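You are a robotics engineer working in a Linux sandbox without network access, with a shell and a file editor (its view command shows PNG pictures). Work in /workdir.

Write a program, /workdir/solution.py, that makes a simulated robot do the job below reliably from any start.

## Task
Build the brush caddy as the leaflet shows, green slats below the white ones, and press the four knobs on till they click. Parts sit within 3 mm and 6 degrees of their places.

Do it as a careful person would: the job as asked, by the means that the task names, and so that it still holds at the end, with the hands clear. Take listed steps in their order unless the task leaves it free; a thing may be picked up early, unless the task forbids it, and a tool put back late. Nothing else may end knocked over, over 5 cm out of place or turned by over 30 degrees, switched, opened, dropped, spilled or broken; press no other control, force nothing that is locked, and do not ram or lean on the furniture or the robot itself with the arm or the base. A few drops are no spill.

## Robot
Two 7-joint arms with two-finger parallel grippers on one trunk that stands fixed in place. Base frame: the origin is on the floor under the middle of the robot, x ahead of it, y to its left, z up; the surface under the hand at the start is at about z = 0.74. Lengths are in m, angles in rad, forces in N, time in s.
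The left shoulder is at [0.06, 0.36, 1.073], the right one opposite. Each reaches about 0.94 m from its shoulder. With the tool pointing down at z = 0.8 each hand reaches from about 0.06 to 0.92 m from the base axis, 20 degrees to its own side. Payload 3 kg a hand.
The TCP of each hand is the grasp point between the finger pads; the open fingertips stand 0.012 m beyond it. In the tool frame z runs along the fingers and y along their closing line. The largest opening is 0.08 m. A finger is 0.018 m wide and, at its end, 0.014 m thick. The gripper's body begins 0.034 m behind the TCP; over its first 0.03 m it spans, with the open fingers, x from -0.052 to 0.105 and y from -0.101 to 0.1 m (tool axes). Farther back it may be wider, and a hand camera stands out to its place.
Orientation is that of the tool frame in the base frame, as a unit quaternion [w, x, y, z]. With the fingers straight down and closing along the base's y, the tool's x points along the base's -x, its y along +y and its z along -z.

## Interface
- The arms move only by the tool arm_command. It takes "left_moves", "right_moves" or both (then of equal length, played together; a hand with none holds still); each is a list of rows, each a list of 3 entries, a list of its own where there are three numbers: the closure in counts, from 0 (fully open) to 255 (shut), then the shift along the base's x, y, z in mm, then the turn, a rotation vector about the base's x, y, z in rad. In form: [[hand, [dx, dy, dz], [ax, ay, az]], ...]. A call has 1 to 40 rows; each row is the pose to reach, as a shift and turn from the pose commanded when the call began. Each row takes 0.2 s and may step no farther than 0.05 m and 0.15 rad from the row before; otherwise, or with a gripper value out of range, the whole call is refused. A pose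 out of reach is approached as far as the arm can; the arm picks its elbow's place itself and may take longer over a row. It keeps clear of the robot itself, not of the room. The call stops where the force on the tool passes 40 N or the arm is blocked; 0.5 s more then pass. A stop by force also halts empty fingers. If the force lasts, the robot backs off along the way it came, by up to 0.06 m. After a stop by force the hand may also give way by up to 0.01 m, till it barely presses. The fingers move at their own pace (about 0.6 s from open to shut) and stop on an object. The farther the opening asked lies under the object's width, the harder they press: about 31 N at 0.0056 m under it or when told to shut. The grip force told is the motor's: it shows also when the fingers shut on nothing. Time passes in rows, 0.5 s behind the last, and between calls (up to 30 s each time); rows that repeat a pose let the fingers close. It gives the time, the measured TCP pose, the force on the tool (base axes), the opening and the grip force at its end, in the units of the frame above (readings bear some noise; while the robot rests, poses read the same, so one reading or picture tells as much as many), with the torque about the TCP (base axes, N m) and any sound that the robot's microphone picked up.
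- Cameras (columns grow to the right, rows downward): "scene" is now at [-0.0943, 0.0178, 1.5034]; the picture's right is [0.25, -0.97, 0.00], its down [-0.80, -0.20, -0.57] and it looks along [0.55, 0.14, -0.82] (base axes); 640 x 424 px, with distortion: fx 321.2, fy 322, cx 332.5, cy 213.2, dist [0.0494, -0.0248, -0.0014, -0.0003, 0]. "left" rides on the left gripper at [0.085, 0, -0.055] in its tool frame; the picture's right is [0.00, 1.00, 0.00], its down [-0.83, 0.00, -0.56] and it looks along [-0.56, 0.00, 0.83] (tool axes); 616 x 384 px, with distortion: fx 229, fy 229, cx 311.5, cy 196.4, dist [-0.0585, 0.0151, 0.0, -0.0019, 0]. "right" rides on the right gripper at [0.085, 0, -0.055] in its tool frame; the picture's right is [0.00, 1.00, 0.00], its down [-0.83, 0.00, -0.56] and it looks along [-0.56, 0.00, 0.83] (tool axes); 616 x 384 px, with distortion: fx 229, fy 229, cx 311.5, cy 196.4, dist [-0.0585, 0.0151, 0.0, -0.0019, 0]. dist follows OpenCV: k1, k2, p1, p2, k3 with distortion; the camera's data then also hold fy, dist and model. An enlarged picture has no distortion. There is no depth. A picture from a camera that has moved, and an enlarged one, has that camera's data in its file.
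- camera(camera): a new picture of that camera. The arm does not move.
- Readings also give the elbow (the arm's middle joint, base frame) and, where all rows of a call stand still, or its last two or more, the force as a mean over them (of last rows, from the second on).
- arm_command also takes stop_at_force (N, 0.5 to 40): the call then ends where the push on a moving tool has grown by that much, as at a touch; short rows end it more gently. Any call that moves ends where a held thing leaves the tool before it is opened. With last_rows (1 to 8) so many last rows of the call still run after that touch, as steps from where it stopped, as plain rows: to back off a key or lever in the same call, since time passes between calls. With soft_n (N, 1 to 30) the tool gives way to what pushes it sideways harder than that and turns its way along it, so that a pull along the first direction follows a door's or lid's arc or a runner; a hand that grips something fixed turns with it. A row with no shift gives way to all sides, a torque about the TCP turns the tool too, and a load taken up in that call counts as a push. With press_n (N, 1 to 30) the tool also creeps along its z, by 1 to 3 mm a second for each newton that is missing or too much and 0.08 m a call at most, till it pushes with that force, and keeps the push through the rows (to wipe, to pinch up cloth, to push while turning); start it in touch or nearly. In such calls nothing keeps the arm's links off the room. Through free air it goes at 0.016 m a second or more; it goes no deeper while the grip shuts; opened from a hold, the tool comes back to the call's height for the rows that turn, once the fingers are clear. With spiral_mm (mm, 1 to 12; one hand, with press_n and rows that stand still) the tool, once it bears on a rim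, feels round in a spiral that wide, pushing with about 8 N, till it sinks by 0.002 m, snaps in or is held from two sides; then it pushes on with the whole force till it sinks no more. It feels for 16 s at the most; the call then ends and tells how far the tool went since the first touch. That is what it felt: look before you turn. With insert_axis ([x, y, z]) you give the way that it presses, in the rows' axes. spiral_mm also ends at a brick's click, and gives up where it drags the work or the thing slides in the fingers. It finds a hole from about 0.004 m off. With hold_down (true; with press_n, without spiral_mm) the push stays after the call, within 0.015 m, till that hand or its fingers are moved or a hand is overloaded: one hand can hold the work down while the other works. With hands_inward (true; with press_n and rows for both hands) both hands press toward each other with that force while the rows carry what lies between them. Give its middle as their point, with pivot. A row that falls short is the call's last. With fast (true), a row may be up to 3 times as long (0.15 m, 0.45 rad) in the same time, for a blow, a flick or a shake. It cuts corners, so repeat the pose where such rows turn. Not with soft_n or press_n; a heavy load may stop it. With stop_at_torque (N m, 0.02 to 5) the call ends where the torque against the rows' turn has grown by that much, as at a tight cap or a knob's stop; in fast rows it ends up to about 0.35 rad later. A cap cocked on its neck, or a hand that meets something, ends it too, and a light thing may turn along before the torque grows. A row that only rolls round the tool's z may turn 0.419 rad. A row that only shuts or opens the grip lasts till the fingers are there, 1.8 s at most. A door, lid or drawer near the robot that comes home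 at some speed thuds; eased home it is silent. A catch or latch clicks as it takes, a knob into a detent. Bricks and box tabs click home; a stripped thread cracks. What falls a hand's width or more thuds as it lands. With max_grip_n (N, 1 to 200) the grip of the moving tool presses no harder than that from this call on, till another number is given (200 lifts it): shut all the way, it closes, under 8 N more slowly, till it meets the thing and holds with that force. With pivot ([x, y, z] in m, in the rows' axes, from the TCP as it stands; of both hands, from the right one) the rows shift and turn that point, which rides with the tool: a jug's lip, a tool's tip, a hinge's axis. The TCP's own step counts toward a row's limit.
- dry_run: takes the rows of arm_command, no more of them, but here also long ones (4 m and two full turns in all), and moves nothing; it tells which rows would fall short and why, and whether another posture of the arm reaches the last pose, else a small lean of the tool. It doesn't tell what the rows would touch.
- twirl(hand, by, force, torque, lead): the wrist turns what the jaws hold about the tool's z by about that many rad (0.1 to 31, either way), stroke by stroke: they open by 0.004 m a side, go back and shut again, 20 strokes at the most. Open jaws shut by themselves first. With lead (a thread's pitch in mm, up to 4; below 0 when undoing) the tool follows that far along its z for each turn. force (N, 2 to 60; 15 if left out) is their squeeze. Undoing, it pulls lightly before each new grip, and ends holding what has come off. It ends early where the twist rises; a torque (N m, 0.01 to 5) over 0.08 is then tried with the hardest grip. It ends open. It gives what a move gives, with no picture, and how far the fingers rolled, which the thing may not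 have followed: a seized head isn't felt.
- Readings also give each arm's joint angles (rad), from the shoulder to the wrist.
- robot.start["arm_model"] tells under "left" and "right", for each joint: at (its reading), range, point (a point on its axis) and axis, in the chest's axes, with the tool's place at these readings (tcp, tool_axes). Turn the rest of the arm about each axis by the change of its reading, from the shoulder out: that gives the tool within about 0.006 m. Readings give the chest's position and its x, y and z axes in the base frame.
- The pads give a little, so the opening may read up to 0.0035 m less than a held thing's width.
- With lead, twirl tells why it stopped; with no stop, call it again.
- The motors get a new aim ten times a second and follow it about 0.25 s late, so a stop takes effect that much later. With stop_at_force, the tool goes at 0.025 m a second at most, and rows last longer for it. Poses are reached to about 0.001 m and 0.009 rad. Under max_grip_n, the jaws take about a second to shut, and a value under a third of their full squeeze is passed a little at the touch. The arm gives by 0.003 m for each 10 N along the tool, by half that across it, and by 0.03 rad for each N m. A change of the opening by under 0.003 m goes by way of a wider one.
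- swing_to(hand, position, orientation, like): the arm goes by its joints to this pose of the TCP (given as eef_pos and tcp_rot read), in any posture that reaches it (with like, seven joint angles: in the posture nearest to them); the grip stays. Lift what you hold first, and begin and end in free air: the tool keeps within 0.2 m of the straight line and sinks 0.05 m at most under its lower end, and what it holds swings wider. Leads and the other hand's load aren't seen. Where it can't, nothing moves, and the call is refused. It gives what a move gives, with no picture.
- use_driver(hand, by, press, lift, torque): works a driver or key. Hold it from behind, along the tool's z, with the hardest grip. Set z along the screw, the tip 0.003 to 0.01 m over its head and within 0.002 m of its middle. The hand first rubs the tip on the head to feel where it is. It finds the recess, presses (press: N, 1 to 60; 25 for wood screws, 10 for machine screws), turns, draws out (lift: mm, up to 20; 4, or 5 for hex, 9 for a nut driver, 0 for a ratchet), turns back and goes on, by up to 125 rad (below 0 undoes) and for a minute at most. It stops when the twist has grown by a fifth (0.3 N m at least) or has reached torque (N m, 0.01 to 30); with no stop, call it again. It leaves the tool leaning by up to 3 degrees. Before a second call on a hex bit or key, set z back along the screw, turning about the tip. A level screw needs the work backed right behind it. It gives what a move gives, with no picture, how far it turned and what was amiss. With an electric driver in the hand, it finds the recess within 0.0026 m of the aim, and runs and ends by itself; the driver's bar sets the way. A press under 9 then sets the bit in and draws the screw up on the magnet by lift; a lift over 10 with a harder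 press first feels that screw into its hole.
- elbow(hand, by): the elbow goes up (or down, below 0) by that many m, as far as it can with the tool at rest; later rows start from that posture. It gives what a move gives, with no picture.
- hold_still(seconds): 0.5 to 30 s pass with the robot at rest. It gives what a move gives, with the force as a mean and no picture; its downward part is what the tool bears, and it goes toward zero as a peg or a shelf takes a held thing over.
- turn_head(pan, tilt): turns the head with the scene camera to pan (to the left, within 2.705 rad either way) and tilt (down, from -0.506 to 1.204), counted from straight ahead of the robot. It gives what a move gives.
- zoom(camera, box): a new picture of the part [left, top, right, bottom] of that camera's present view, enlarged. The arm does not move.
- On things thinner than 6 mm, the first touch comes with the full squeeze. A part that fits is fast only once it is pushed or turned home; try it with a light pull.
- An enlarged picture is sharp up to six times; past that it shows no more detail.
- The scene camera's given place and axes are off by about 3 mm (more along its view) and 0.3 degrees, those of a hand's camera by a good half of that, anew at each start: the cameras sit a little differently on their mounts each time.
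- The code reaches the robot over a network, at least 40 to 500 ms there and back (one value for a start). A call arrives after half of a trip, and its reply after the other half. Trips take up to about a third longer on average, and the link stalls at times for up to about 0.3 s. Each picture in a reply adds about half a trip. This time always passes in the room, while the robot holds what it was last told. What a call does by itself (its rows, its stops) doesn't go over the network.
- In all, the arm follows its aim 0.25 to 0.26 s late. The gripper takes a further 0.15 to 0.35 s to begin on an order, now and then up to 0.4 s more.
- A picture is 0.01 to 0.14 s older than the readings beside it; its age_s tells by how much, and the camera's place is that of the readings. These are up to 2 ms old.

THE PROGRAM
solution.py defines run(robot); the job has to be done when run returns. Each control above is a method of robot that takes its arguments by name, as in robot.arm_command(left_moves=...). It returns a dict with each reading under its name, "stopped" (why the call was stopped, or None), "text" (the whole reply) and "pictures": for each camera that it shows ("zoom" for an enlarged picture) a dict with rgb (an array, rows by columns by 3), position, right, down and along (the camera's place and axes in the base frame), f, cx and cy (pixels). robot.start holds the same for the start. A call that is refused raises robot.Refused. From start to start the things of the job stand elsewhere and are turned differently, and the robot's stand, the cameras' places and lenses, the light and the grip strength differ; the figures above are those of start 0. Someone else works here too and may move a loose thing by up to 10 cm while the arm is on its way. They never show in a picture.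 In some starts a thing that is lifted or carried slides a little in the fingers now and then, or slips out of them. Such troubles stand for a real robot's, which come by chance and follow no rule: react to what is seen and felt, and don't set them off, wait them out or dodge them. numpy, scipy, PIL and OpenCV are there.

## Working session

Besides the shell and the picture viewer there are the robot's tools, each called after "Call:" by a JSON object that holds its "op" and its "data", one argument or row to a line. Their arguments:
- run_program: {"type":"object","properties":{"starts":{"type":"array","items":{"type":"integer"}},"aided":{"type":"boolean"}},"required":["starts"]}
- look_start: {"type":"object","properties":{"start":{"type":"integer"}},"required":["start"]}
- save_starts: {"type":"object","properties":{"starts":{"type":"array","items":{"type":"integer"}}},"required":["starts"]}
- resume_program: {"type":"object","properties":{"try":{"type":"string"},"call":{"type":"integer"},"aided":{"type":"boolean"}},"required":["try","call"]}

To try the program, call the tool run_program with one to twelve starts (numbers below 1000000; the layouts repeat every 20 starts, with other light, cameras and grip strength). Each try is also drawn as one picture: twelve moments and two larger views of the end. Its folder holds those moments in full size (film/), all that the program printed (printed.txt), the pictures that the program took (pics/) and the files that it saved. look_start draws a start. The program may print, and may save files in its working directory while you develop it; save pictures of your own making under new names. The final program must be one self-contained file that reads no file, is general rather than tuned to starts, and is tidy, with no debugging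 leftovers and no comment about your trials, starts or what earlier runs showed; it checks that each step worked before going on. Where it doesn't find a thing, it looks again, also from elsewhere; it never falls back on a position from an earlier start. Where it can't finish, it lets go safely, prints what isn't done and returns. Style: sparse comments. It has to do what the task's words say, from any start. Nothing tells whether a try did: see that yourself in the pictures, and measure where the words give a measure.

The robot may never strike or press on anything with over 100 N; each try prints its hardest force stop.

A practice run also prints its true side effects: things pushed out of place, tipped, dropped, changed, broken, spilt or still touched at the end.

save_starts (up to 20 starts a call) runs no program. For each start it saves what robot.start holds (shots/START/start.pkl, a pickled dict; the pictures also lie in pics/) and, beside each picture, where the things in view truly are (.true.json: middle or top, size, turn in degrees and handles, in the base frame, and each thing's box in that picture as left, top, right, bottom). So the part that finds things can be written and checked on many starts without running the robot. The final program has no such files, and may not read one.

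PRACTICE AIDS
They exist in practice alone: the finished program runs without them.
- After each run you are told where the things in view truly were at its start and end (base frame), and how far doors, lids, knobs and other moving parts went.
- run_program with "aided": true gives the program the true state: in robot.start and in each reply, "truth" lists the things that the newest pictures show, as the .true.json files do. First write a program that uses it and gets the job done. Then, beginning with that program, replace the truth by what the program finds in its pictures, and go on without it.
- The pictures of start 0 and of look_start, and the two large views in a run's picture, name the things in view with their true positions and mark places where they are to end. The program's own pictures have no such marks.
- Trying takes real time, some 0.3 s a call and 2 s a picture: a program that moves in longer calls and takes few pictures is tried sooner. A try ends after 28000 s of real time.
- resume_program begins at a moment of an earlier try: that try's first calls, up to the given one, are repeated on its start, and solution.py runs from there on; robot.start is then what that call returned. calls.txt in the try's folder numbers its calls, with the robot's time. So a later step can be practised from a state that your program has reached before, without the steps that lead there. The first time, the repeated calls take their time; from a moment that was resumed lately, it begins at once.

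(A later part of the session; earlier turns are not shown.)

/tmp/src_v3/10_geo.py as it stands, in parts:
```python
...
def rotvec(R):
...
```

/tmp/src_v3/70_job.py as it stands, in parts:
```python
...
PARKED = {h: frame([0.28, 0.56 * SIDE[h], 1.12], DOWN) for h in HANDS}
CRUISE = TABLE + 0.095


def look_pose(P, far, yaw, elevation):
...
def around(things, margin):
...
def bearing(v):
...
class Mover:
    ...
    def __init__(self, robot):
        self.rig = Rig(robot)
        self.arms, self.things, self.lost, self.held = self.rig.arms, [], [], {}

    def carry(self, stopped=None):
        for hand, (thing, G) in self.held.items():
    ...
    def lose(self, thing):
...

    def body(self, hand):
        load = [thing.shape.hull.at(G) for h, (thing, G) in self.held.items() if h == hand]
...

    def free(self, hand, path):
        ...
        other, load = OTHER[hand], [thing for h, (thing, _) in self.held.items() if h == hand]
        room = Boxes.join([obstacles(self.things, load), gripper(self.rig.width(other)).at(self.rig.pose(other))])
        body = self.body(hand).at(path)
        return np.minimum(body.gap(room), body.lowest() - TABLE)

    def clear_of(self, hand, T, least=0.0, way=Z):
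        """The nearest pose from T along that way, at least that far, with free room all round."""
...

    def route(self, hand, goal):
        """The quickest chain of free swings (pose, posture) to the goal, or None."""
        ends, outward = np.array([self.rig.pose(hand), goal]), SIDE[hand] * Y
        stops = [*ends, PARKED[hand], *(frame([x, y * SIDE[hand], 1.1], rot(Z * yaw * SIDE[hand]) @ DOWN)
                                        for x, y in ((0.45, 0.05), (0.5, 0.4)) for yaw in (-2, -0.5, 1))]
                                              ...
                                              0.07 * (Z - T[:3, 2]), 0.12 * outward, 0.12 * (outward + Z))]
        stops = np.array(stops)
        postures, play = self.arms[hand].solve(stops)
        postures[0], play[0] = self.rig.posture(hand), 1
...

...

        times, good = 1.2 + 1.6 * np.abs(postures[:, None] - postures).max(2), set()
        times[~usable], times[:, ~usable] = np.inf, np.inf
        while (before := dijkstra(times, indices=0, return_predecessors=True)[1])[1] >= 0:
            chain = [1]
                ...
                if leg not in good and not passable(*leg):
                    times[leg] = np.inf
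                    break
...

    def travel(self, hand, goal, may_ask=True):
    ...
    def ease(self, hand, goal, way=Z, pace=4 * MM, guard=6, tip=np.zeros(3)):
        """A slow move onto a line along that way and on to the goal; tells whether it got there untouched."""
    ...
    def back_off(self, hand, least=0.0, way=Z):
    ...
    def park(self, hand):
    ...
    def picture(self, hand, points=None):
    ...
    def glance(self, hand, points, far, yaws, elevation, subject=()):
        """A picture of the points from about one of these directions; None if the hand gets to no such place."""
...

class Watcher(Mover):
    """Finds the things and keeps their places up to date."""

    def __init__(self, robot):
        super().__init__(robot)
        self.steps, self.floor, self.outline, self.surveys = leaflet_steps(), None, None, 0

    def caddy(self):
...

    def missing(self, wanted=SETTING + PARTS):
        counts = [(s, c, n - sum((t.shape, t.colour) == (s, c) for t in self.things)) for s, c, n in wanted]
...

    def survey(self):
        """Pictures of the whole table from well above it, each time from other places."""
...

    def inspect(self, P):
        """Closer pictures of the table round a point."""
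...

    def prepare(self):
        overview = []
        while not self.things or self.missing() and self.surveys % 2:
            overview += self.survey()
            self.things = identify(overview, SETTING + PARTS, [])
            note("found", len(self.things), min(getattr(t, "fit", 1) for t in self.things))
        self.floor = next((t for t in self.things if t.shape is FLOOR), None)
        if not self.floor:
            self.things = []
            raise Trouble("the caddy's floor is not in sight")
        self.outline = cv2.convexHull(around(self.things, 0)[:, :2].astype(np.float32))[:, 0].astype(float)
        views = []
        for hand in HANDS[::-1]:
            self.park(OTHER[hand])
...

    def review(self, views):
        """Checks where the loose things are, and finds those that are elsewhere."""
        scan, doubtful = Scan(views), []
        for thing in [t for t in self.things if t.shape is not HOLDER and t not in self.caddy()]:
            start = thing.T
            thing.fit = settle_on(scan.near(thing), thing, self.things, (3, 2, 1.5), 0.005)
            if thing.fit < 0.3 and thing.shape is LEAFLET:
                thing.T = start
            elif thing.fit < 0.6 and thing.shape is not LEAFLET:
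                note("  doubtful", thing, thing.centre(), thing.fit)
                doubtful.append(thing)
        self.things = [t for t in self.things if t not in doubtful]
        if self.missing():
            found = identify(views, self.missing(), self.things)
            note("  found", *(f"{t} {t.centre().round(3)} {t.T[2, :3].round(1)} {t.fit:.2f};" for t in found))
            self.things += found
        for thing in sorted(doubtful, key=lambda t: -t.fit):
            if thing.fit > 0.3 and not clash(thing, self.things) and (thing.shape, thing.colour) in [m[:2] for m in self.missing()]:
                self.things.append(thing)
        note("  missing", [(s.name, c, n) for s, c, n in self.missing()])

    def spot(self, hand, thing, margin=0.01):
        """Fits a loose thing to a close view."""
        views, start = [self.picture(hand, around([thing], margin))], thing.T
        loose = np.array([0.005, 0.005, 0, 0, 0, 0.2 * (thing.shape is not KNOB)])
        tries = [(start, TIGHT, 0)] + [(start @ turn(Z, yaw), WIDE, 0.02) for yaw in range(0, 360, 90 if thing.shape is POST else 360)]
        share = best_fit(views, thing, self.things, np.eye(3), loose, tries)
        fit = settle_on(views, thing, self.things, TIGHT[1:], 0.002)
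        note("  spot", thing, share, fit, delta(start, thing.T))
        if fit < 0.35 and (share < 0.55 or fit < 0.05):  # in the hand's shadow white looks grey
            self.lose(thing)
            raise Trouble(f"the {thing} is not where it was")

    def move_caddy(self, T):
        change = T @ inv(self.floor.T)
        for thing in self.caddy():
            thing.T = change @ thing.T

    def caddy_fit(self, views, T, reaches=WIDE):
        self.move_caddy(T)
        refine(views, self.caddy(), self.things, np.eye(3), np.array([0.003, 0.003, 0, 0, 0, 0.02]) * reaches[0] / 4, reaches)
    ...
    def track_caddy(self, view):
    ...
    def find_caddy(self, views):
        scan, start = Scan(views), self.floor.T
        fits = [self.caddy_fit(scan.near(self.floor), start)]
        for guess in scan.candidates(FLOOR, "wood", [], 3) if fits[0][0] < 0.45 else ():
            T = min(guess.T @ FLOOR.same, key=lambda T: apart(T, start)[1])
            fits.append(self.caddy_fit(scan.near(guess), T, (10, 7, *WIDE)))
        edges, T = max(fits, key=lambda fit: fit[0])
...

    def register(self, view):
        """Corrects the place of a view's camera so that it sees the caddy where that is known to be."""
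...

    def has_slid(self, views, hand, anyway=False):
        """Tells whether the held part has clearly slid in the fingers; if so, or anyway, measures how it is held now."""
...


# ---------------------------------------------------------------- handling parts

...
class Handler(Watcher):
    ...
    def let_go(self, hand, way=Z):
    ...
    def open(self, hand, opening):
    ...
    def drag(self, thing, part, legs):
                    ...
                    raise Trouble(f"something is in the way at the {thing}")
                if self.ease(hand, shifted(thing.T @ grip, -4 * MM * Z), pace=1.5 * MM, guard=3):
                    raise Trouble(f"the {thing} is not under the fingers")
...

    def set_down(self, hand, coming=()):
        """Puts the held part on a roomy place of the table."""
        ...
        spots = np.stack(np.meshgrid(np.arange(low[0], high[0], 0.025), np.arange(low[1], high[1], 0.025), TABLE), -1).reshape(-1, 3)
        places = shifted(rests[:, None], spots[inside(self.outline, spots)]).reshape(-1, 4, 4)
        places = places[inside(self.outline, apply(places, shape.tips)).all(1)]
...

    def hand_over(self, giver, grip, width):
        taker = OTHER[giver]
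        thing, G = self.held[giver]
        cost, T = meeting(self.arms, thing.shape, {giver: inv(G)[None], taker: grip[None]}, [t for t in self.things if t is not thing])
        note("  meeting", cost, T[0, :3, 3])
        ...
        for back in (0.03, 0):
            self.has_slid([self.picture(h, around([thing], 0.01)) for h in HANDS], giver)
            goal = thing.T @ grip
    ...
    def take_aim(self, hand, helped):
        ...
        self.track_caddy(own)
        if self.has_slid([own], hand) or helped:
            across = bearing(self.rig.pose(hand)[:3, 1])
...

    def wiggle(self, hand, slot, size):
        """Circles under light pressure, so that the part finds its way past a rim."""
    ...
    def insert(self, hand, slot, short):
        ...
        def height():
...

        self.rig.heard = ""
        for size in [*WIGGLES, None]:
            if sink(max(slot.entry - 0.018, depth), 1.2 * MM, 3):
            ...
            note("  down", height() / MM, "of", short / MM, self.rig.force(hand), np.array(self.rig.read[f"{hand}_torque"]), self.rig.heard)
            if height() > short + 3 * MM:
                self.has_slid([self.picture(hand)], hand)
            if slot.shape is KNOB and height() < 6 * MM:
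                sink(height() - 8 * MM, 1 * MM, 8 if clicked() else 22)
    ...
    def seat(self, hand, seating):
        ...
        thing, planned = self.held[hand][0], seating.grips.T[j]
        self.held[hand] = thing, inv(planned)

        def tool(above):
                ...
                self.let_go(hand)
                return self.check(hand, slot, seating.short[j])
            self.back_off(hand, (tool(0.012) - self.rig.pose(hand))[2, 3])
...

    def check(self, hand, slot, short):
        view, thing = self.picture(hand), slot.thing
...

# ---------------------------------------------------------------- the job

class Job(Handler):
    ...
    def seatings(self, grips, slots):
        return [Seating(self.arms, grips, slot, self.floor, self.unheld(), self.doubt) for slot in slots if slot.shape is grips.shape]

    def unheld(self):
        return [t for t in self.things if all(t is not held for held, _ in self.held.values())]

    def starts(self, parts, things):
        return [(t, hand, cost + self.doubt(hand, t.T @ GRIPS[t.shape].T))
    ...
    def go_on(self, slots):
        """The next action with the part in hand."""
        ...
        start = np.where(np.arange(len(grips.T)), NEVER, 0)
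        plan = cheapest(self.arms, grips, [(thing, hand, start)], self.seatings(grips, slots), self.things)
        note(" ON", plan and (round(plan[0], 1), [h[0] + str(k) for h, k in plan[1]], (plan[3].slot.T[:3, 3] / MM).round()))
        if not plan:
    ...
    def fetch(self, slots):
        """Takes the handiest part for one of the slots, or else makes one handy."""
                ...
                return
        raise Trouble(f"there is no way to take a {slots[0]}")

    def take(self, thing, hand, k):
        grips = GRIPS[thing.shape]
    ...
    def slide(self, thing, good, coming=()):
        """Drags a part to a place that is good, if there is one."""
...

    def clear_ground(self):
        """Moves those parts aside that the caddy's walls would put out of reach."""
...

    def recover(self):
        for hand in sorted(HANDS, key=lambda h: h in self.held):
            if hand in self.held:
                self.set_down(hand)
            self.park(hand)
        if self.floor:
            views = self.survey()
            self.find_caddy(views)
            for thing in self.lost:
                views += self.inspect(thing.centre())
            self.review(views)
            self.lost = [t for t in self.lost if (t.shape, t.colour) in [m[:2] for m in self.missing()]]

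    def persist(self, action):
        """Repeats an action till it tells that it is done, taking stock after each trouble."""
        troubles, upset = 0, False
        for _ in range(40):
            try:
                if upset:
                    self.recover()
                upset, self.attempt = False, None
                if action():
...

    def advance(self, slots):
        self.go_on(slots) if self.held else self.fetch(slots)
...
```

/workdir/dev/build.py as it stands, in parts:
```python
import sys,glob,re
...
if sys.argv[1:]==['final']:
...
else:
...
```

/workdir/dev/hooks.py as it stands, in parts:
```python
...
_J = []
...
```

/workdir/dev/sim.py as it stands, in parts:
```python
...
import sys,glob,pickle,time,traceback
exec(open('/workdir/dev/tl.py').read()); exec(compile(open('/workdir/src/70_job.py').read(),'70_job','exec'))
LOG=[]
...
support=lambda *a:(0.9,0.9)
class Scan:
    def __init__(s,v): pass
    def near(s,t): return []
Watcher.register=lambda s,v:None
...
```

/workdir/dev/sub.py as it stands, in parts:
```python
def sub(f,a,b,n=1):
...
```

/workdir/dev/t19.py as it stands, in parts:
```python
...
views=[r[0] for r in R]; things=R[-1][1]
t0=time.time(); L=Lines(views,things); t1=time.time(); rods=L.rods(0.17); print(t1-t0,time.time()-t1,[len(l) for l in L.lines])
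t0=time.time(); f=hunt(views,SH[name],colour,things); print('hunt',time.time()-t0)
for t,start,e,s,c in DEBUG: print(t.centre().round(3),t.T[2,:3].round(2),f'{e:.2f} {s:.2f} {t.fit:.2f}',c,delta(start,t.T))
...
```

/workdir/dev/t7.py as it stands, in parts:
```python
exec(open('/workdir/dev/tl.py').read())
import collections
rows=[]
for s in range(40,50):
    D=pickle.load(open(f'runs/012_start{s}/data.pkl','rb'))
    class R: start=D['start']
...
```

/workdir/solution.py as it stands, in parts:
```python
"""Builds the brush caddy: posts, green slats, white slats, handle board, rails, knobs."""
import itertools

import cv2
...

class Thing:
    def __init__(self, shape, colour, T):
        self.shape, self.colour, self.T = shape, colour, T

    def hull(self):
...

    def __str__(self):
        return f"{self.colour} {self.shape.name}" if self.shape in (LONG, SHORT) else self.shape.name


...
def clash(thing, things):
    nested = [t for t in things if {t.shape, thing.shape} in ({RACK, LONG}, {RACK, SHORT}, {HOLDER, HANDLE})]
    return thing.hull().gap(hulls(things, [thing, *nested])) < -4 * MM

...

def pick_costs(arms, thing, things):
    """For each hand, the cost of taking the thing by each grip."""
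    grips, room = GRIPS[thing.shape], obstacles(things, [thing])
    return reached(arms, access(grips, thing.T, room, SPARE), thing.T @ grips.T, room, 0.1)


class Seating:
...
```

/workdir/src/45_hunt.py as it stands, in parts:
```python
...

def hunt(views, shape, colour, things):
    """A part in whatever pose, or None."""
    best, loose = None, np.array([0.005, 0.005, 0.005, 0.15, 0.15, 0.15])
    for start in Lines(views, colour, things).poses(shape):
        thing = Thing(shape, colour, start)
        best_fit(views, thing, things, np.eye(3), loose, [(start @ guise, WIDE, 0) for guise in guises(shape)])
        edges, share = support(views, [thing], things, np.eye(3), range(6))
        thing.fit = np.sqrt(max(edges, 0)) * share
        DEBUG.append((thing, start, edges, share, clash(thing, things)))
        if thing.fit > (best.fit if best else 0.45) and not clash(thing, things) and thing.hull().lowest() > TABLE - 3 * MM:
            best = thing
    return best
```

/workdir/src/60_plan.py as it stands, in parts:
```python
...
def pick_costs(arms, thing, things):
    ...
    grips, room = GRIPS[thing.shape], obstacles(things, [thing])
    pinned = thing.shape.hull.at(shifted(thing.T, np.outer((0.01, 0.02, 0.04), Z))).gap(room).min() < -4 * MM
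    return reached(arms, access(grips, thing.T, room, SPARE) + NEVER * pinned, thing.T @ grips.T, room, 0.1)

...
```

```bash
cd /workdir; cat > /tmp/e2.py <<'EOF'
exec(open('/workdir/dev/sub.py').read())
sub('10', "import itertools\n", "import contextlib\nimport itertools\n")
sub('20', "class Thing:\n", "class Thing:\n    fit = 1.0\n\n")
sub('60', '''    pinned = thing.shape.hull.at(shifted(thing.T, np.outer((0.01, 0.02, 0.04), Z))).gap(room).min() < -4 * MM
''', '''    lifted = thing.shape.hull.at(shifted(thing.T, np.outer((0, 0.01, 0.02, 0.04), Z))).gap(room)
    pinned = lifted.min() < min(lifted[0], 0) - 4 * MM
''')
sub('45', '''def hunt(views, shape, colour, things):
    """A part in whatever pose, or None."""
    best, loose = None, np.array([0.005, 0.005, 0.005, 0.15, 0.15, 0.15])
    for start in Lines(views, colour, things).poses(shape):
        thing = Thing(shape, colour, start)
        best_fit(views, thing, things, np.eye(3), loose, [(start @ guise, WIDE, 0) for guise in guises(shape)])
        edges, share = support(views, [thing], things, np.eye(3), range(6))
        thing.fit = np.sqrt(max(edges, 0)) * share
        DEBUG.append((thing, start, edges, share, clash(thing, things)))
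        if thing.fit > (best.fit if best else 0.45) and not clash(thing, things) and thing.hull().lowest() > TABLE - 3 * MM:
            best = thing
    return best
''', '''def balls(views, things):
    scan = Scan(views)
    scan.explain(things)
    return [T for height in np.arange(10, 140, 8) * MM
            for T in scan.guesses(KNOB, "white", frame(height * Z), height, hulls(things), 2)]


def hunt(views, shape, colour, things):
    """A part in whatever pose, in a list that is empty if there is none."""
    free, found = range(3 if shape is KNOB else 6), []
    loose = np.array([0.005, 0.005, 0.005, 0.15, 0.15, 0.15]) * (np.arange(6) < len(free))
    for start in balls(views, things) if shape is KNOB else Lines(views, colour, things).poses(shape):
        thing = Thing(shape, colour, start)
        best_fit(views, thing, things, np.eye(3), loose, [(start @ guise, WIDE, 0) for guise in guises(shape)])
        edges, share = support(views, [thing], things, np.eye(3), free)
        thing.fit = np.sqrt(max(edges, 0)) * share
        DEBUG.append((thing, start, edges, share, clash(thing, things)))
        if thing.fit > 0.45 and not clash(thing, things) and thing.hull().lowest() > TABLE - 3 * MM:
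            found.append(thing)
    return sorted(found, key=lambda t: -t.fit)[:1]
''')
sub('40', '''    nested = [t for t in things if {t.shape, thing.shape} in ({RACK, LONG}, {RACK, SHORT}, {HOLDER, HANDLE})]
    return thing.hull().gap(hulls(things, [thing, *nested])) < -4 * MM''',
'''    nested = [t for t in things if {t.shape, thing.shape} in ({RACK, LONG}, {RACK, SHORT}, {HOLDER, HANDLE}, {FLOOR, HANDLE}, {FLOOR, KNOB})]
    others = Boxes.join([t.shape.body.at(t.T) if t.shape in (POST, RAIL) else t.hull() for t in things if t not in (thing, *nested)])
    return thing.shape.body.at(thing.T).gap(others) < -4 * MM''')

sub('70', '''CRUISE = TABLE + 0.095
''', '''CRUISE = TABLE + 0.095
RING = np.array([(x * 0.2, y * 0.165, 0) for x in (-1, 0, 1) for y in (-1, 0, 1) if x or y])
''')
sub('70', '''        self.arms, self.things, self.lost, self.held = self.rig.arms, [], [], {}
''', '''        self.arms, self.things, self.lost, self.held = self.rig.arms, [], [], {}
        self.floor = self.outline = None
''')
sub('70', '''        room = Boxes.join([obstacles(self.things, load), gripper(self.rig.width(other)).at(self.rig.pose(other))])
''', '''        room = Boxes.join([hulls(self.things, load), BASES.grown(-BERTH), gripper(self.rig.width(other)).at(self.rig.pose(other))])
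''')
sub('70', '''    def route(self, hand, goal):
        """The quickest chain of free swings (pose, posture) to the goal, or None."""
        ends, outward = np.array([self.rig.pose(hand), goal]), SIDE[hand] * Y
''', '''    def hazard(self, P):
        """How much a part at these points hangs over the caddy or beyond the work area."""
        beside = (np.abs((P[..., :2] - self.floor.T[:2, 3]) @ self.floor.T[:2, :2]) - FLOOR.hull.half[0, :2]).max(-1)
        return ramp(beside, 0.07, 0) + ramp(inward(self.outline, P), 0.02, -0.04)

    def waypoints(self, hand, ends):
        outward = SIDE[hand] * Y
''')
sub('70', '''        stops = np.array(stops)
        postures, play''', '''            if hand in self.held:
                middle = (T @ self.held[hand][1])[:3, 3] * [1, 1, 0] + self.body(hand).at(T).lowest() * Z
                stops += [shifted(T, P + up * Z - middle) for P in apply(self.floor.T, RING) for up in (0.125, 0.185)]
        return np.array(stops)

    def tolls(self, hand, postures):
        """What the swing from each posture to each other one costs: its time, and carrying a load where it should not be."""
        times = 1.2 + 1.6 * np.abs(postures[:, None] - postures).max(2)
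        if hand not in self.held:
            return times
        ways = np.linspace(postures[:, None], postures[None], 9)
        P = (self.arms[hand].forward(ways.reshape(-1, 7))[0] @ self.held[hand][1])[:, :2, 3].reshape(ways.shape[:3] + (2,))
        return times + 60 * (np.linalg.norm(P[1:] - P[:-1], axis=3) * self.hazard((P[1:] + P[:-1]) / 2)).sum(0)

    def route(self, hand, goal):
        """The best chain of free swings (pose, posture) to the goal, or None."""
        ends = np.array([self.rig.pose(hand), goal])
        stops = self.waypoints(hand, ends)
        postures, play''')
sub('70', '''        times, good = 1.2 + 1.6 * np.abs(postures[:, None] - postures).max(2), set()
        times[~usable], times[:, ~usable] = np.inf, np.inf
        while (before := dijkstra(times, indices=0, return_predecessors=True)[1])[1] >= 0:''',
'''        stops, postures = stops[usable], postures[usable]
        tolls, good = self.tolls(hand, postures), set()
        while (before := dijkstra(tolls, indices=0, return_predecessors=True)[1])[1] >= 0:''')
sub('70', "times[leg] = np.inf", "tolls[leg] = np.inf")
sub('70', "self.steps, self.floor, self.outline, self.surveys = leaflet_steps(), None, None, 0", "self.steps, self.surveys = leaflet_steps(), 0")
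s=open('/workdir/src/70_job.py').read()
def swap(a,b,new):
    global s
    i,j=s.index(a),s.index(b); assert i<j and s.count(a)==1; s=s[:i]+new+s[j:]
swap("    def missing(self, wanted", "    def survey(self):", '''    def open_slots(self):
        """The empty slots of the first step that is not complete."""
        return next(filter(None, ([slot for slot in step if not slot.thing] for step in self.steps)), [])

''')
s=s.replace('''class Watcher(Mover):''','''SURE = 0.6


def lacking(things, wanted=SETTING + PARTS):
    counts = [(s, c, n - sum((t.shape, t.colour) == (s, c) for t in things)) for s, c, n in wanted]
    return [entry for entry in counts if entry[2] > 0]


def is_lacking(thing, things):
    return any((thing.shape, thing.colour) == entry[:2] for entry in lacking(things))


class Watcher(Mover):''')
swap("    def prepare(self):", "        views = []\n        for hand in HANDS[::-1]:", '''    def prepare(self):
        overview = self.survey()
        self.things = identify(overview, SETTING + PARTS, [])
        note("found", len(self.things), min([t.fit for t in self.things], default=0))
        if lacking(self.things, SETTING):
            overview += self.survey()
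            self.things = identify(overview, SETTING + PARTS, [])
        self.floor = next((t for t in self.things if t.shape is FLOOR), None)
        if not self.floor:
            raise Trouble("the caddy's floor is not in sight")
        self.outline = outline_of(around(self.things, 0))
''')
swap("    def review(self, views):", "    def spot(self, hand", '''    def review(self, views):
        """Checks where the loose things are, and searches for those that are elsewhere."""
        doubtful = []
        for thing in [t for t in self.things if t.shape is not HOLDER and t not in self.caddy()]:
            start = thing.T
            thing.fit = settle_on(nearest(views, thing.centre()), thing, self.things, (3, 2, 1.5), 0.005)
            if thing.fit < 0.3 and thing.shape is LEAFLET:
                thing.T = start
            elif thing.fit < SURE and thing.shape is not LEAFLET:
                note("  doubtful", thing, thing.centre(), thing.fit)
                doubtful.append(thing)
        self.search(views, doubtful)
        self.lost = [t for t in self.lost if is_lacking(t, self.things)]
        note("  missing", [(s.name, c, n) for s, c, n in lacking(self.things)])
        for slot, thing in itertools.product(self.open_slots(), self.loose()):
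            if slot.shape is not KNOB and slot.holds(thing, self.floor):
                note("  adopted", thing)
                slot.thing, thing.T = thing, self.floor.T @ slot.T

    def search(self, views, doubtful):
        """Looks closely at one likely place after another till all things are surely known."""
        sure, visited = [t for t in self.things if t not in doubtful], []
        places = [t.centre() for t in self.lost + doubtful if t.shape in GRIPS]
        while lacking(sure):
            if places:
                visited.append(places[0])
                views = views + self.inspect(places[0])
                for shape, colour, _ in lacking(sure, PARTS):
                    sure += hunt(nearest(views, np.r_[places[0][:2], TABLE + 0.03]), shape, colour, sure)
            found = identify(views, lacking(sure), sure) if lacking(sure) else []
            sure += [t for t in found if t.fit > SURE or t.shape not in GRIPS]
            note("  found", places[:1], *(f"{t} {t.centre().round(3)} {t.T[2, :3].round(2)} {t.fit:.2f};" for t in {*sure, *found} if t not in self.things))
            self.things = list(sure)
            for thing in sorted(found + doubtful, key=lambda t: -t.fit):
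                if thing not in sure and thing.fit > 0.3 and is_lacking(thing, self.things) and not clash(thing, self.things):
                    self.things.append(thing)
            scan = Scan(views)
            scan.explain(self.things)
            places += [t.centre() for t in self.things if t not in sure]
            for _, colour, _ in lacking(self.things, PARTS):
                places += [P for P in scan.traces(colour) if inward(self.outline, P) > -0.15] + [self.floor.centre()]
            places = [P for P in places if all(np.linalg.norm((P - Q)[:2]) > 0.07 for Q in visited)]
            if not places or len(visited) > 6 or not lacking(sure, PARTS):
                return

''')
s=s.replace("fits = [self.caddy_fit(scan.near(self.floor), start)]","fits = [self.caddy_fit(nearest(views, self.floor.centre()), start)]")
s=s.replace("self.caddy_fit(scan.near(guess), T,","self.caddy_fit(nearest(views, guess.centre()), T,")
swap("    def has_slid(self", "# ---------------------------------------------------------------- handling parts", '''    def gauge(self, views, hand, thorough=False):
        """How the part seems to be held, and how much better that fits the pictures than the way it was taken."""
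        (thing, before), tool = self.held[hand], self.rig.pose(hand)
        seen, turning = Thing(thing.shape, thing.colour.replace("white", "shade"), thing.T), thing.shape is not KNOB
        things = [seen, *self.unheld()]
        steady = share = best_fit(views, seen, things, tool[:3, :3], np.array([0.4, 0.4, 0.4, 3, 3, 3]) * MM, [(tool @ before, TIGHT[1:], 0)])
        if thorough or steady < 0.85:
            slips = itertools.product((0, -6, 6), [0], (0, -5, 6, 12, 18), [0], (0, -140, 140, -280, 280)[:5 if turning else 1], [0])
            tries = [(tool @ nudge(np.array(d) * MM) @ before, WIDE, 0.04 * any(d)) for d in slips]
            loose = np.array([4, 0.6, 4, 5 * turning, 80 * turning, 5 * turning]) * MM
            share = best_fit(views, seen, things, tool[:3, :3], loose, [(tool @ before, TIGHT, 0), *tries])
        note("  held", len(views), delta(np.eye(4), inv(tool) @ seen.T @ inv(before)), steady, share, "SLID" * int(share > steady + 0.15))
        if share < 0.4:
            raise Trouble(f"the {thing} does not show in the {hand} hand")
        return (inv(tool) @ seen.T, share - steady) if share > 0.55 else (before, 0)

    def regauge(self, views, hand, thorough=False):
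        G, gain = self.gauge(views, hand, thorough)
        if thorough or gain > CLEARLY:
            self.held[hand] = self.held[hand][0], G
        self.carry()


''')
s=s.replace("SURE = 0.6\n","SURE = 0.6\nCLEARLY = 0.15\n")
s=s.replace('''    def unheld(self):
        return [t for t in self.things if all(t is not held for held, _ in self.held.values())]

''','')
s=s.replace('''    def body(self, hand):''','''    def unheld(self):
        return [t for t in self.things if all(t is not held for held, _ in self.held.values())]

    def body(self, hand):''')
s=s.replace("self.has_slid([self.picture(h, around([thing], 0.01)) for h in HANDS], giver)","self.regauge([self.picture(h, around([thing], 0.01)) for h in HANDS], giver)")
s=s.replace("{giver: inv(G)[None], taker: grip[None]}, [t for t in self.things if t is not thing])","{giver: inv(G)[None], taker: grip[None]}, self.unheld(), self.hazard)")
swap("        if self.has_slid([own], hand) or helped:", "    def wiggle(", '''        if helped or self.gauge([own], hand)[1] > CLEARLY:
            across = bearing(self.rig.pose(hand)[:3, 1]) + 90 * (thing.shape is KNOB)
            points = np.concatenate([apply(thing.T, thing.shape.faces[::5, 0]), around([self.floor], 0.005)[:8]])
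            side = self.glance(other, points, 0.27, [across, across + 180], 25, self.caddy() + [thing])
            if side:
                self.register(side)
            self.regauge([own, side] if side else [own], hand, thorough=bool(side))

''')
s=s.replace('''            if height() > short + 3 * MM:
                self.has_slid([self.picture(hand)], hand)
''','')
s=s.replace('''        self.rig.heard = ""
        for size in''','''        for size in''')
s=s.replace('''        self.held[hand] = thing, inv(planned)
''','''        self.held[hand], self.rig.heard = (thing, inv(planned)), ""
''')
s=s.replace("return self.check(hand, slot, seating.short[j])","return self.check(hand, slot)")
swap("    def check(self, hand, slot, short):", "# ---------------------------------------------------------------- the job", '''    def check(self, hand, slot):
        """Makes sure that the part has come to rest in its place; if not, it counts as loose again."""
        thing, views = slot.thing, [self.picture(hand)]
        self.track_caddy(views[0])
        if slot.shape is KNOB:
            return
        home, slot.thing = thing.T, None
        tries = [(shifted(home, up * Z), WIDE if up else TIGHT, 0.05 * (up > 0)) for up in np.arange(0, slot.slack + 0.006, 0.005)]
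        outside = bearing(self.floor.T[:3, :3] @ -slot.T[:3, 3])
        for elevation in (None, 40, 70):
            if elevation and (view := self.glance(hand, around([thing], 0.03), 0.25, [outside, outside + 180], elevation, [thing])):
                self.register(view)
                views.append(view)
            share = best_fit(views, thing, self.things, np.eye(3), np.array([1, 1, 3, 10, 10, 30]) * MM, tries)
            note("  seated", delta(home, thing.T), share)
            if share > SURE and slot.holds(thing, self.floor):
                slot.thing, thing.T = thing, home
                return
            fitted, thing.T = thing.T, home
        thing.T = fitted
        if share < SURE:
            self.lose(thing)
        raise Trouble(f"the {thing} did not settle in its place")


''')
# drag: descend as far as a tilted top may need
s=s.replace("if self.ease(hand, shifted(thing.T @ grip, -4 * MM * Z), pace=1.5 * MM, guard=3):",
 "slope = np.ptp(np.sort(thing.hull().corners()[0, :, 2])[4:])\n                if self.ease(hand, shifted(thing.T @ grip, -(4 * MM + slope) * Z), pace=1.5 * MM, guard=3):")
swap("        places = shifted(rests[:, None], spots[", "    def hand_over(self", '''        places = shifted(rests[:, None], spots[inward(self.outline, spots) > 0]).reshape(-1, 4, 4)
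        places = places[inward(self.outline, apply(places, shape.tips)).min(1) > 0]
        cost = (tight(shape.hull.at(places).gap(room), 0.012, 0.03) + 3 * self.hazard(places[:, :3, 3])
                + np.linalg.norm(places[:, :2, 3] - thing.T[:2, 3], axis=1) * 8)
        order, opening = np.argsort(cost)[:3000], self.rig.width(hand) + 0.01
        places, cost = places[order], cost[order]
        tools = places @ inv(G)
        tools = shifted(tools, np.maximum(TABLE + MM - fingers(opening).at(tools).lowest(), 0)[:, None] * Z)
        cost += tight(clearance(tools, opening, room), 4 * MM, 10 * MM)
        order = np.argsort(cost)[:600]
        cost = cost[order] + strain(self.arms[hand], tools[order], room)
        self.back_off(hand)
        for k in order[np.argsort(cost)[:min(10, (cost < NEVER / 2).sum())]]:
            above = self.clear_of(hand, tools[k], 0.03)
            if self.route(hand, above):
                note("SET DOWN", thing, places[k][:3, 3])
                self.travel(hand, above)
                self.ease(hand, shifted(tools[k], 4 * MM * Z))
                self.ease(hand, shifted(tools[k], -3 * MM * Z), pace=1.5 * MM, guard=3)
                thing.T = places[k]
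                self.let_go(hand)
                return self.spot(hand, thing)
        self.ease(hand, shifted(self.rig.pose(hand), (TABLE - self.body(hand).at(self.rig.pose(hand)).lowest()) * Z), pace=2 * MM, guard=3)
        self.let_go(hand)
        self.lose(thing)
        raise Trouble(f"there was no good place to put the {thing} down")

''')
s=s.replace('''for slot in slots if slot.shape is grips.shape]''','''for slot in slots if slot.shape is grips.shape]''')
s=s.replace('''        plan = cheapest(self.arms, grips, [(thing, hand, start)], self.seatings(grips, slots), self.things)
''','''        slots = [slot for slot in slots if slot.colour == thing.colour and not self.strays()]
        plan = cheapest(self.arms, grips, [(thing, hand, start)], self.seatings(grips, slots), self.things)
''')
swap('''        raise Trouble(f"there is no way to take a {slots[0]}")''', "    def take(self, thing, hand, k):", '''        for thing in [*itertools.chain(*kinds.values()), *(t for t in self.loose() if any(covers(t, part) for parts in kinds.values() for part in parts))]:
            if self.shift(thing):
                return
        raise Trouble(f"there is no way to take a {slots[0]}")

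''')
swap("    def clear_ground(self):", "    def recover(self):", '''    def effort(self, thing, things):
        return min(cost.min() for _, _, cost in self.starts([thing], things))

    def shift(self, thing, coming=()):
        """Takes a part by any grip, or else drags it to where it can be taken; tells whether either is possible."""
        _, hand, cost = min(self.starts([thing], self.things), key=lambda start: start[2].min())
        note("SHIFT", thing, thing.centre(), cost.min())
        if cost.min() > NEVER / 2:
            return self.slide(thing, lambda t, things: self.effort(t, things) < NEVER / 2, coming)
        self.take(thing, hand, cost.argmin())
        return True

    def clear_ground(self):
        """Moves those parts aside that the caddy's walls would put out of reach."""
        fixed = [t for t in self.things if t not in self.loose() or t.shape is HANDLE]
        for thing in self.loose():
            before = itertools.takewhile(lambda step: all((s.shape, s.colour) != (thing.shape, thing.colour) for s in step), self.steps)
            coming = [Thing(s.shape, s.colour, self.floor.T @ s.T) for step in before for s in step]
            then = [t for t in fixed if t is not thing and all(t.shape is not c.shape for c in coming)] + coming
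            if not coming or self.effort(thing, then) < NEVER / 2:
                continue
            if thing.shape is KNOB or not Slide(self.arms, thing, then, self.outline).search(lambda T: True):
                self.shift(thing, coming)
                for hand in list(self.held):
                    self.set_down(hand, coming)
        return True

    def strays(self):
        """Loose parts in or on the caddy."""
        space = Boxes.spans((-107, 107, -73, 73, 0, 200)).at(self.floor.T)
        return [t for t in self.loose() if t in self.unheld() and t.hull().gap(space) < -2 * MM]

    def retrieve(self, strays):
        """Gets a part out of the caddy; where slats bar the way, one of these is to come out first."""
        if not any(self.shift(t) for t in sorted(strays, key=lambda t: self.effort(t, self.things))):
            filled = [[slot for slot in step if slot.thing] for step in self.steps]
            slats = [slot for slot in next(filter(None, filled[::-1]), []) if slot.shape in (LONG, SHORT)]
            if not slats:
                raise Trouble(f"the {strays[0]} lies in the caddy out of reach")
            min(slats, key=lambda slot: self.effort(strays[0], [t for t in self.things if t is not slot.thing])).thing = None
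            note("UNDO")

''')
swap("            views = self.survey()\n            self.find_caddy(views)", "    def persist(self", '''            views = self.survey()
            self.find_caddy(views)
            self.review(views)

''')
i=s.index("    def advance(self, slots):")
s=s[:i]+'''    def advance(self, count):
        """One action toward a caddy of that many parts; tells whether it has them."""
        if len(self.caddy()) >= count:
            return True
        if self.held:
            self.go_on(self.open_slots())
        elif strays := self.strays():
            self.retrieve(strays)
        else:
            self.fetch(self.open_slots())
        return len(self.caddy()) >= count

    def build(self):
        self.persist(self.prepare)
        self.persist(self.clear_ground)
        while self.open_slots():
            self.persist(functools.partial(self.advance, len(self.caddy()) + 1))

    def withdraw(self):
        for hand in list(self.held):
            with contextlib.suppress(Trouble):
                self.set_down(hand)
        for hand in HANDS * 2:
            with contextlib.suppress(Trouble):
                self.park(hand)


def run(robot):
    job = Job(robot)
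    try:
        job.build()
        note("DONE")
    except Trouble as trouble:
        note("GAVE UP", trouble)
        left = collections.Counter(str(slot) for step in job.steps for slot in step if not slot.thing)
        print(f"Stopped because {trouble}. Not fitted: " + ", ".join(f"{n} x {name}" for name, n in left.items()))
    job.withdraw()
'''
open('/workdir/src/70_job.py','w').write(s)
sub('10', "import contextlib\n", "import collections\nimport contextlib\nimport functools\n")
sub('60', '''    def __str__(self):
        return str(Thing(self.shape, self.colour, None))
''', '''    def holds(self, thing, floor):
        misses = [apart(floor.T @ self.T, T) for T in thing.T @ thing.shape.same]
        return (thing.shape, thing.colour) == (self.shape, self.colour) and any(d < 2.5 * MM and a < 8 * DEG for d, a in misses)

    def __str__(self):
        return str(Thing(self.shape, self.colour, None))
''')
sub('60', '''def pick_costs(arms, thing, things):
    """For each hand, the cost of taking the thing by each grip."""
    grips, room = GRIPS[thing.shape], obstacles(things, [thing])
    lifted = thing.shape.hull.at(shifted(thing.T, np.outer((0, 0.01, 0.02, 0.04), Z))).gap(room)
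    pinned = lifted.min() < min(lifted[0], 0) - 4 * MM
''', '''def covers(upper, thing):
    gaps = thing.shape.hull.at(shifted(thing.T, np.outer((0, 0.01, 0.02, 0.04), Z))).gap(upper.hull())
    return upper is not thing and upper.shape in GRIPS and gaps.min() < min(gaps[0], 0) - 4 * MM


def pick_costs(arms, thing, things):
    """For each hand, the cost of taking the thing by each grip."""
    grips, room = GRIPS[thing.shape], obstacles(things, [thing])
    pinned = any(covers(t, thing) for t in things)
''')
sub('sim', '''class Scan:
    def __init__(s,v): pass
    def near(s,t): return []''', '''class Scan:
    def __init__(s,v): pass
nearest=lambda v,P:[]''')
sub('t19', "L=Lines(views,things)", "L=Lines(views,colour,things)")
sub('t19', "f=hunt(views,SH[name],colour,things);", "f=(hunt(views,SH[name],colour,things)+[None])[0];")
EOF
python3 /tmp/e2.py && python3 dev/build.py && python3 -m pyflakes solution.py 2>&1 | head; export OMP_NUM_THREADS=1; python3 dev/sim.py 45 40 47 > /tmp/simA.out 2>&1 & OMP_NUM_THREADS=1 python3 dev/sim.py 41 49 59; wait; cat /tmp/simA.out
```

```text
2256 lines
python3.13: No module named pyflakes
41 DONE t=1090 cpu=35 routes 90 max 0.2s legs 1.6 none 0 trouble 0 meet 5 drag 0 down 0 oor 0
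49 DONE t=1186 cpu=34 routes 101 max 0.3s legs 1.7 none 0 trouble 0 meet 6 drag 1 down 1 oor 0
59 DONE t=1186 cpu=36 routes 100 max 0.1s legs 1.7 none 0 trouble 0 meet 5 drag 3 down 0 oor 0
45 DONE t=1248 cpu=35 routes 98 max 0.2s legs 1.7 none 0 trouble 0 meet 6 drag 4 down 0 oor 0
40 DONE t=1224 cpu=42 routes 102 max 0.3s legs 1.7 none 0 trouble 0 meet 7 drag 3 down 0 oor 0
47 DONE t=1119 cpu=36 routes 97 max 0.2s legs 1.6 none 0 trouble 0 meet 5 drag 0 down 1 oor 0
```

```bash
cd /workdir; cat > dev/x_drop.py <<'EOF'
# practice only: lets go of parts in mid-swing to exercise the recovery
_plain, _plan, _dice = Rig.swing, {}, []
_ODDS = lambda thing: 0.4 if thing.shape is KNOB else 0.2
def _dropping(self, hand, T, posture):
    job = _J[0]
    if not _dice:
        _dice.append(np.random.default_rng(int(abs(self.robot.start["pictures"]["left"]["position"][0]) * 1e6) + int(self.robot.start["pictures"]["left"]["rgb"].sum())))
    if hand in job.held and not any(getattr(_J, "x", [])):
        thing, rng = job.held[hand][0], _dice[0]
        if id(thing) not in _plan:
            _plan[id(thing)] = [thing, rng.integers(0, 3) if rng.random() < _ODDS(thing) and not hasattr(thing, "again") and len(job.caddy()) not in _plan else -1]
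        _plan[id(thing)][1] -= 1
        if _plan[id(thing)][1] == -1:
            _plan[len(job.caddy())] = 1
            q = self.posture(hand); n = int((0.8 + 1.6 * np.abs(posture - q).max()) / 0.2) + 1
            u = np.arange(1, n + 1) / n; u = (3 * u ** 2 - 2 * u ** 3)[:, None]
            path, start = self.arms[hand].forward(q + u * (posture - q))[0], self.pose(hand)
            cut = rng.integers(0, n - 1); path = path[:cut + 4]
            rows = [[255 if k < cut else counts(self.width(hand) + 0.012), ((P - start)[:3, 3] / MM).tolist(), rotvec(P[:3, :3] @ start[:3, :3].T).tolist()] for k, P in enumerate(path)]
            self.call("arm_command", **{f"{hand}_moves": rows}, fast=True)
            self.jaws(hand, 0)
            note("INJECT", thing, (self.pose(hand) @ job.held[hand][1])[:3, 3], "hazard", job.hazard(self.pose(hand)[:3, 3]), cut, n)
            return "the held thing left the tool"
    return _plain(self, hand, T, posture)
Rig.swing = _dropping
EOF
python3 dev/build.py dev/x_drop.py
```

```text
2283 lines
```

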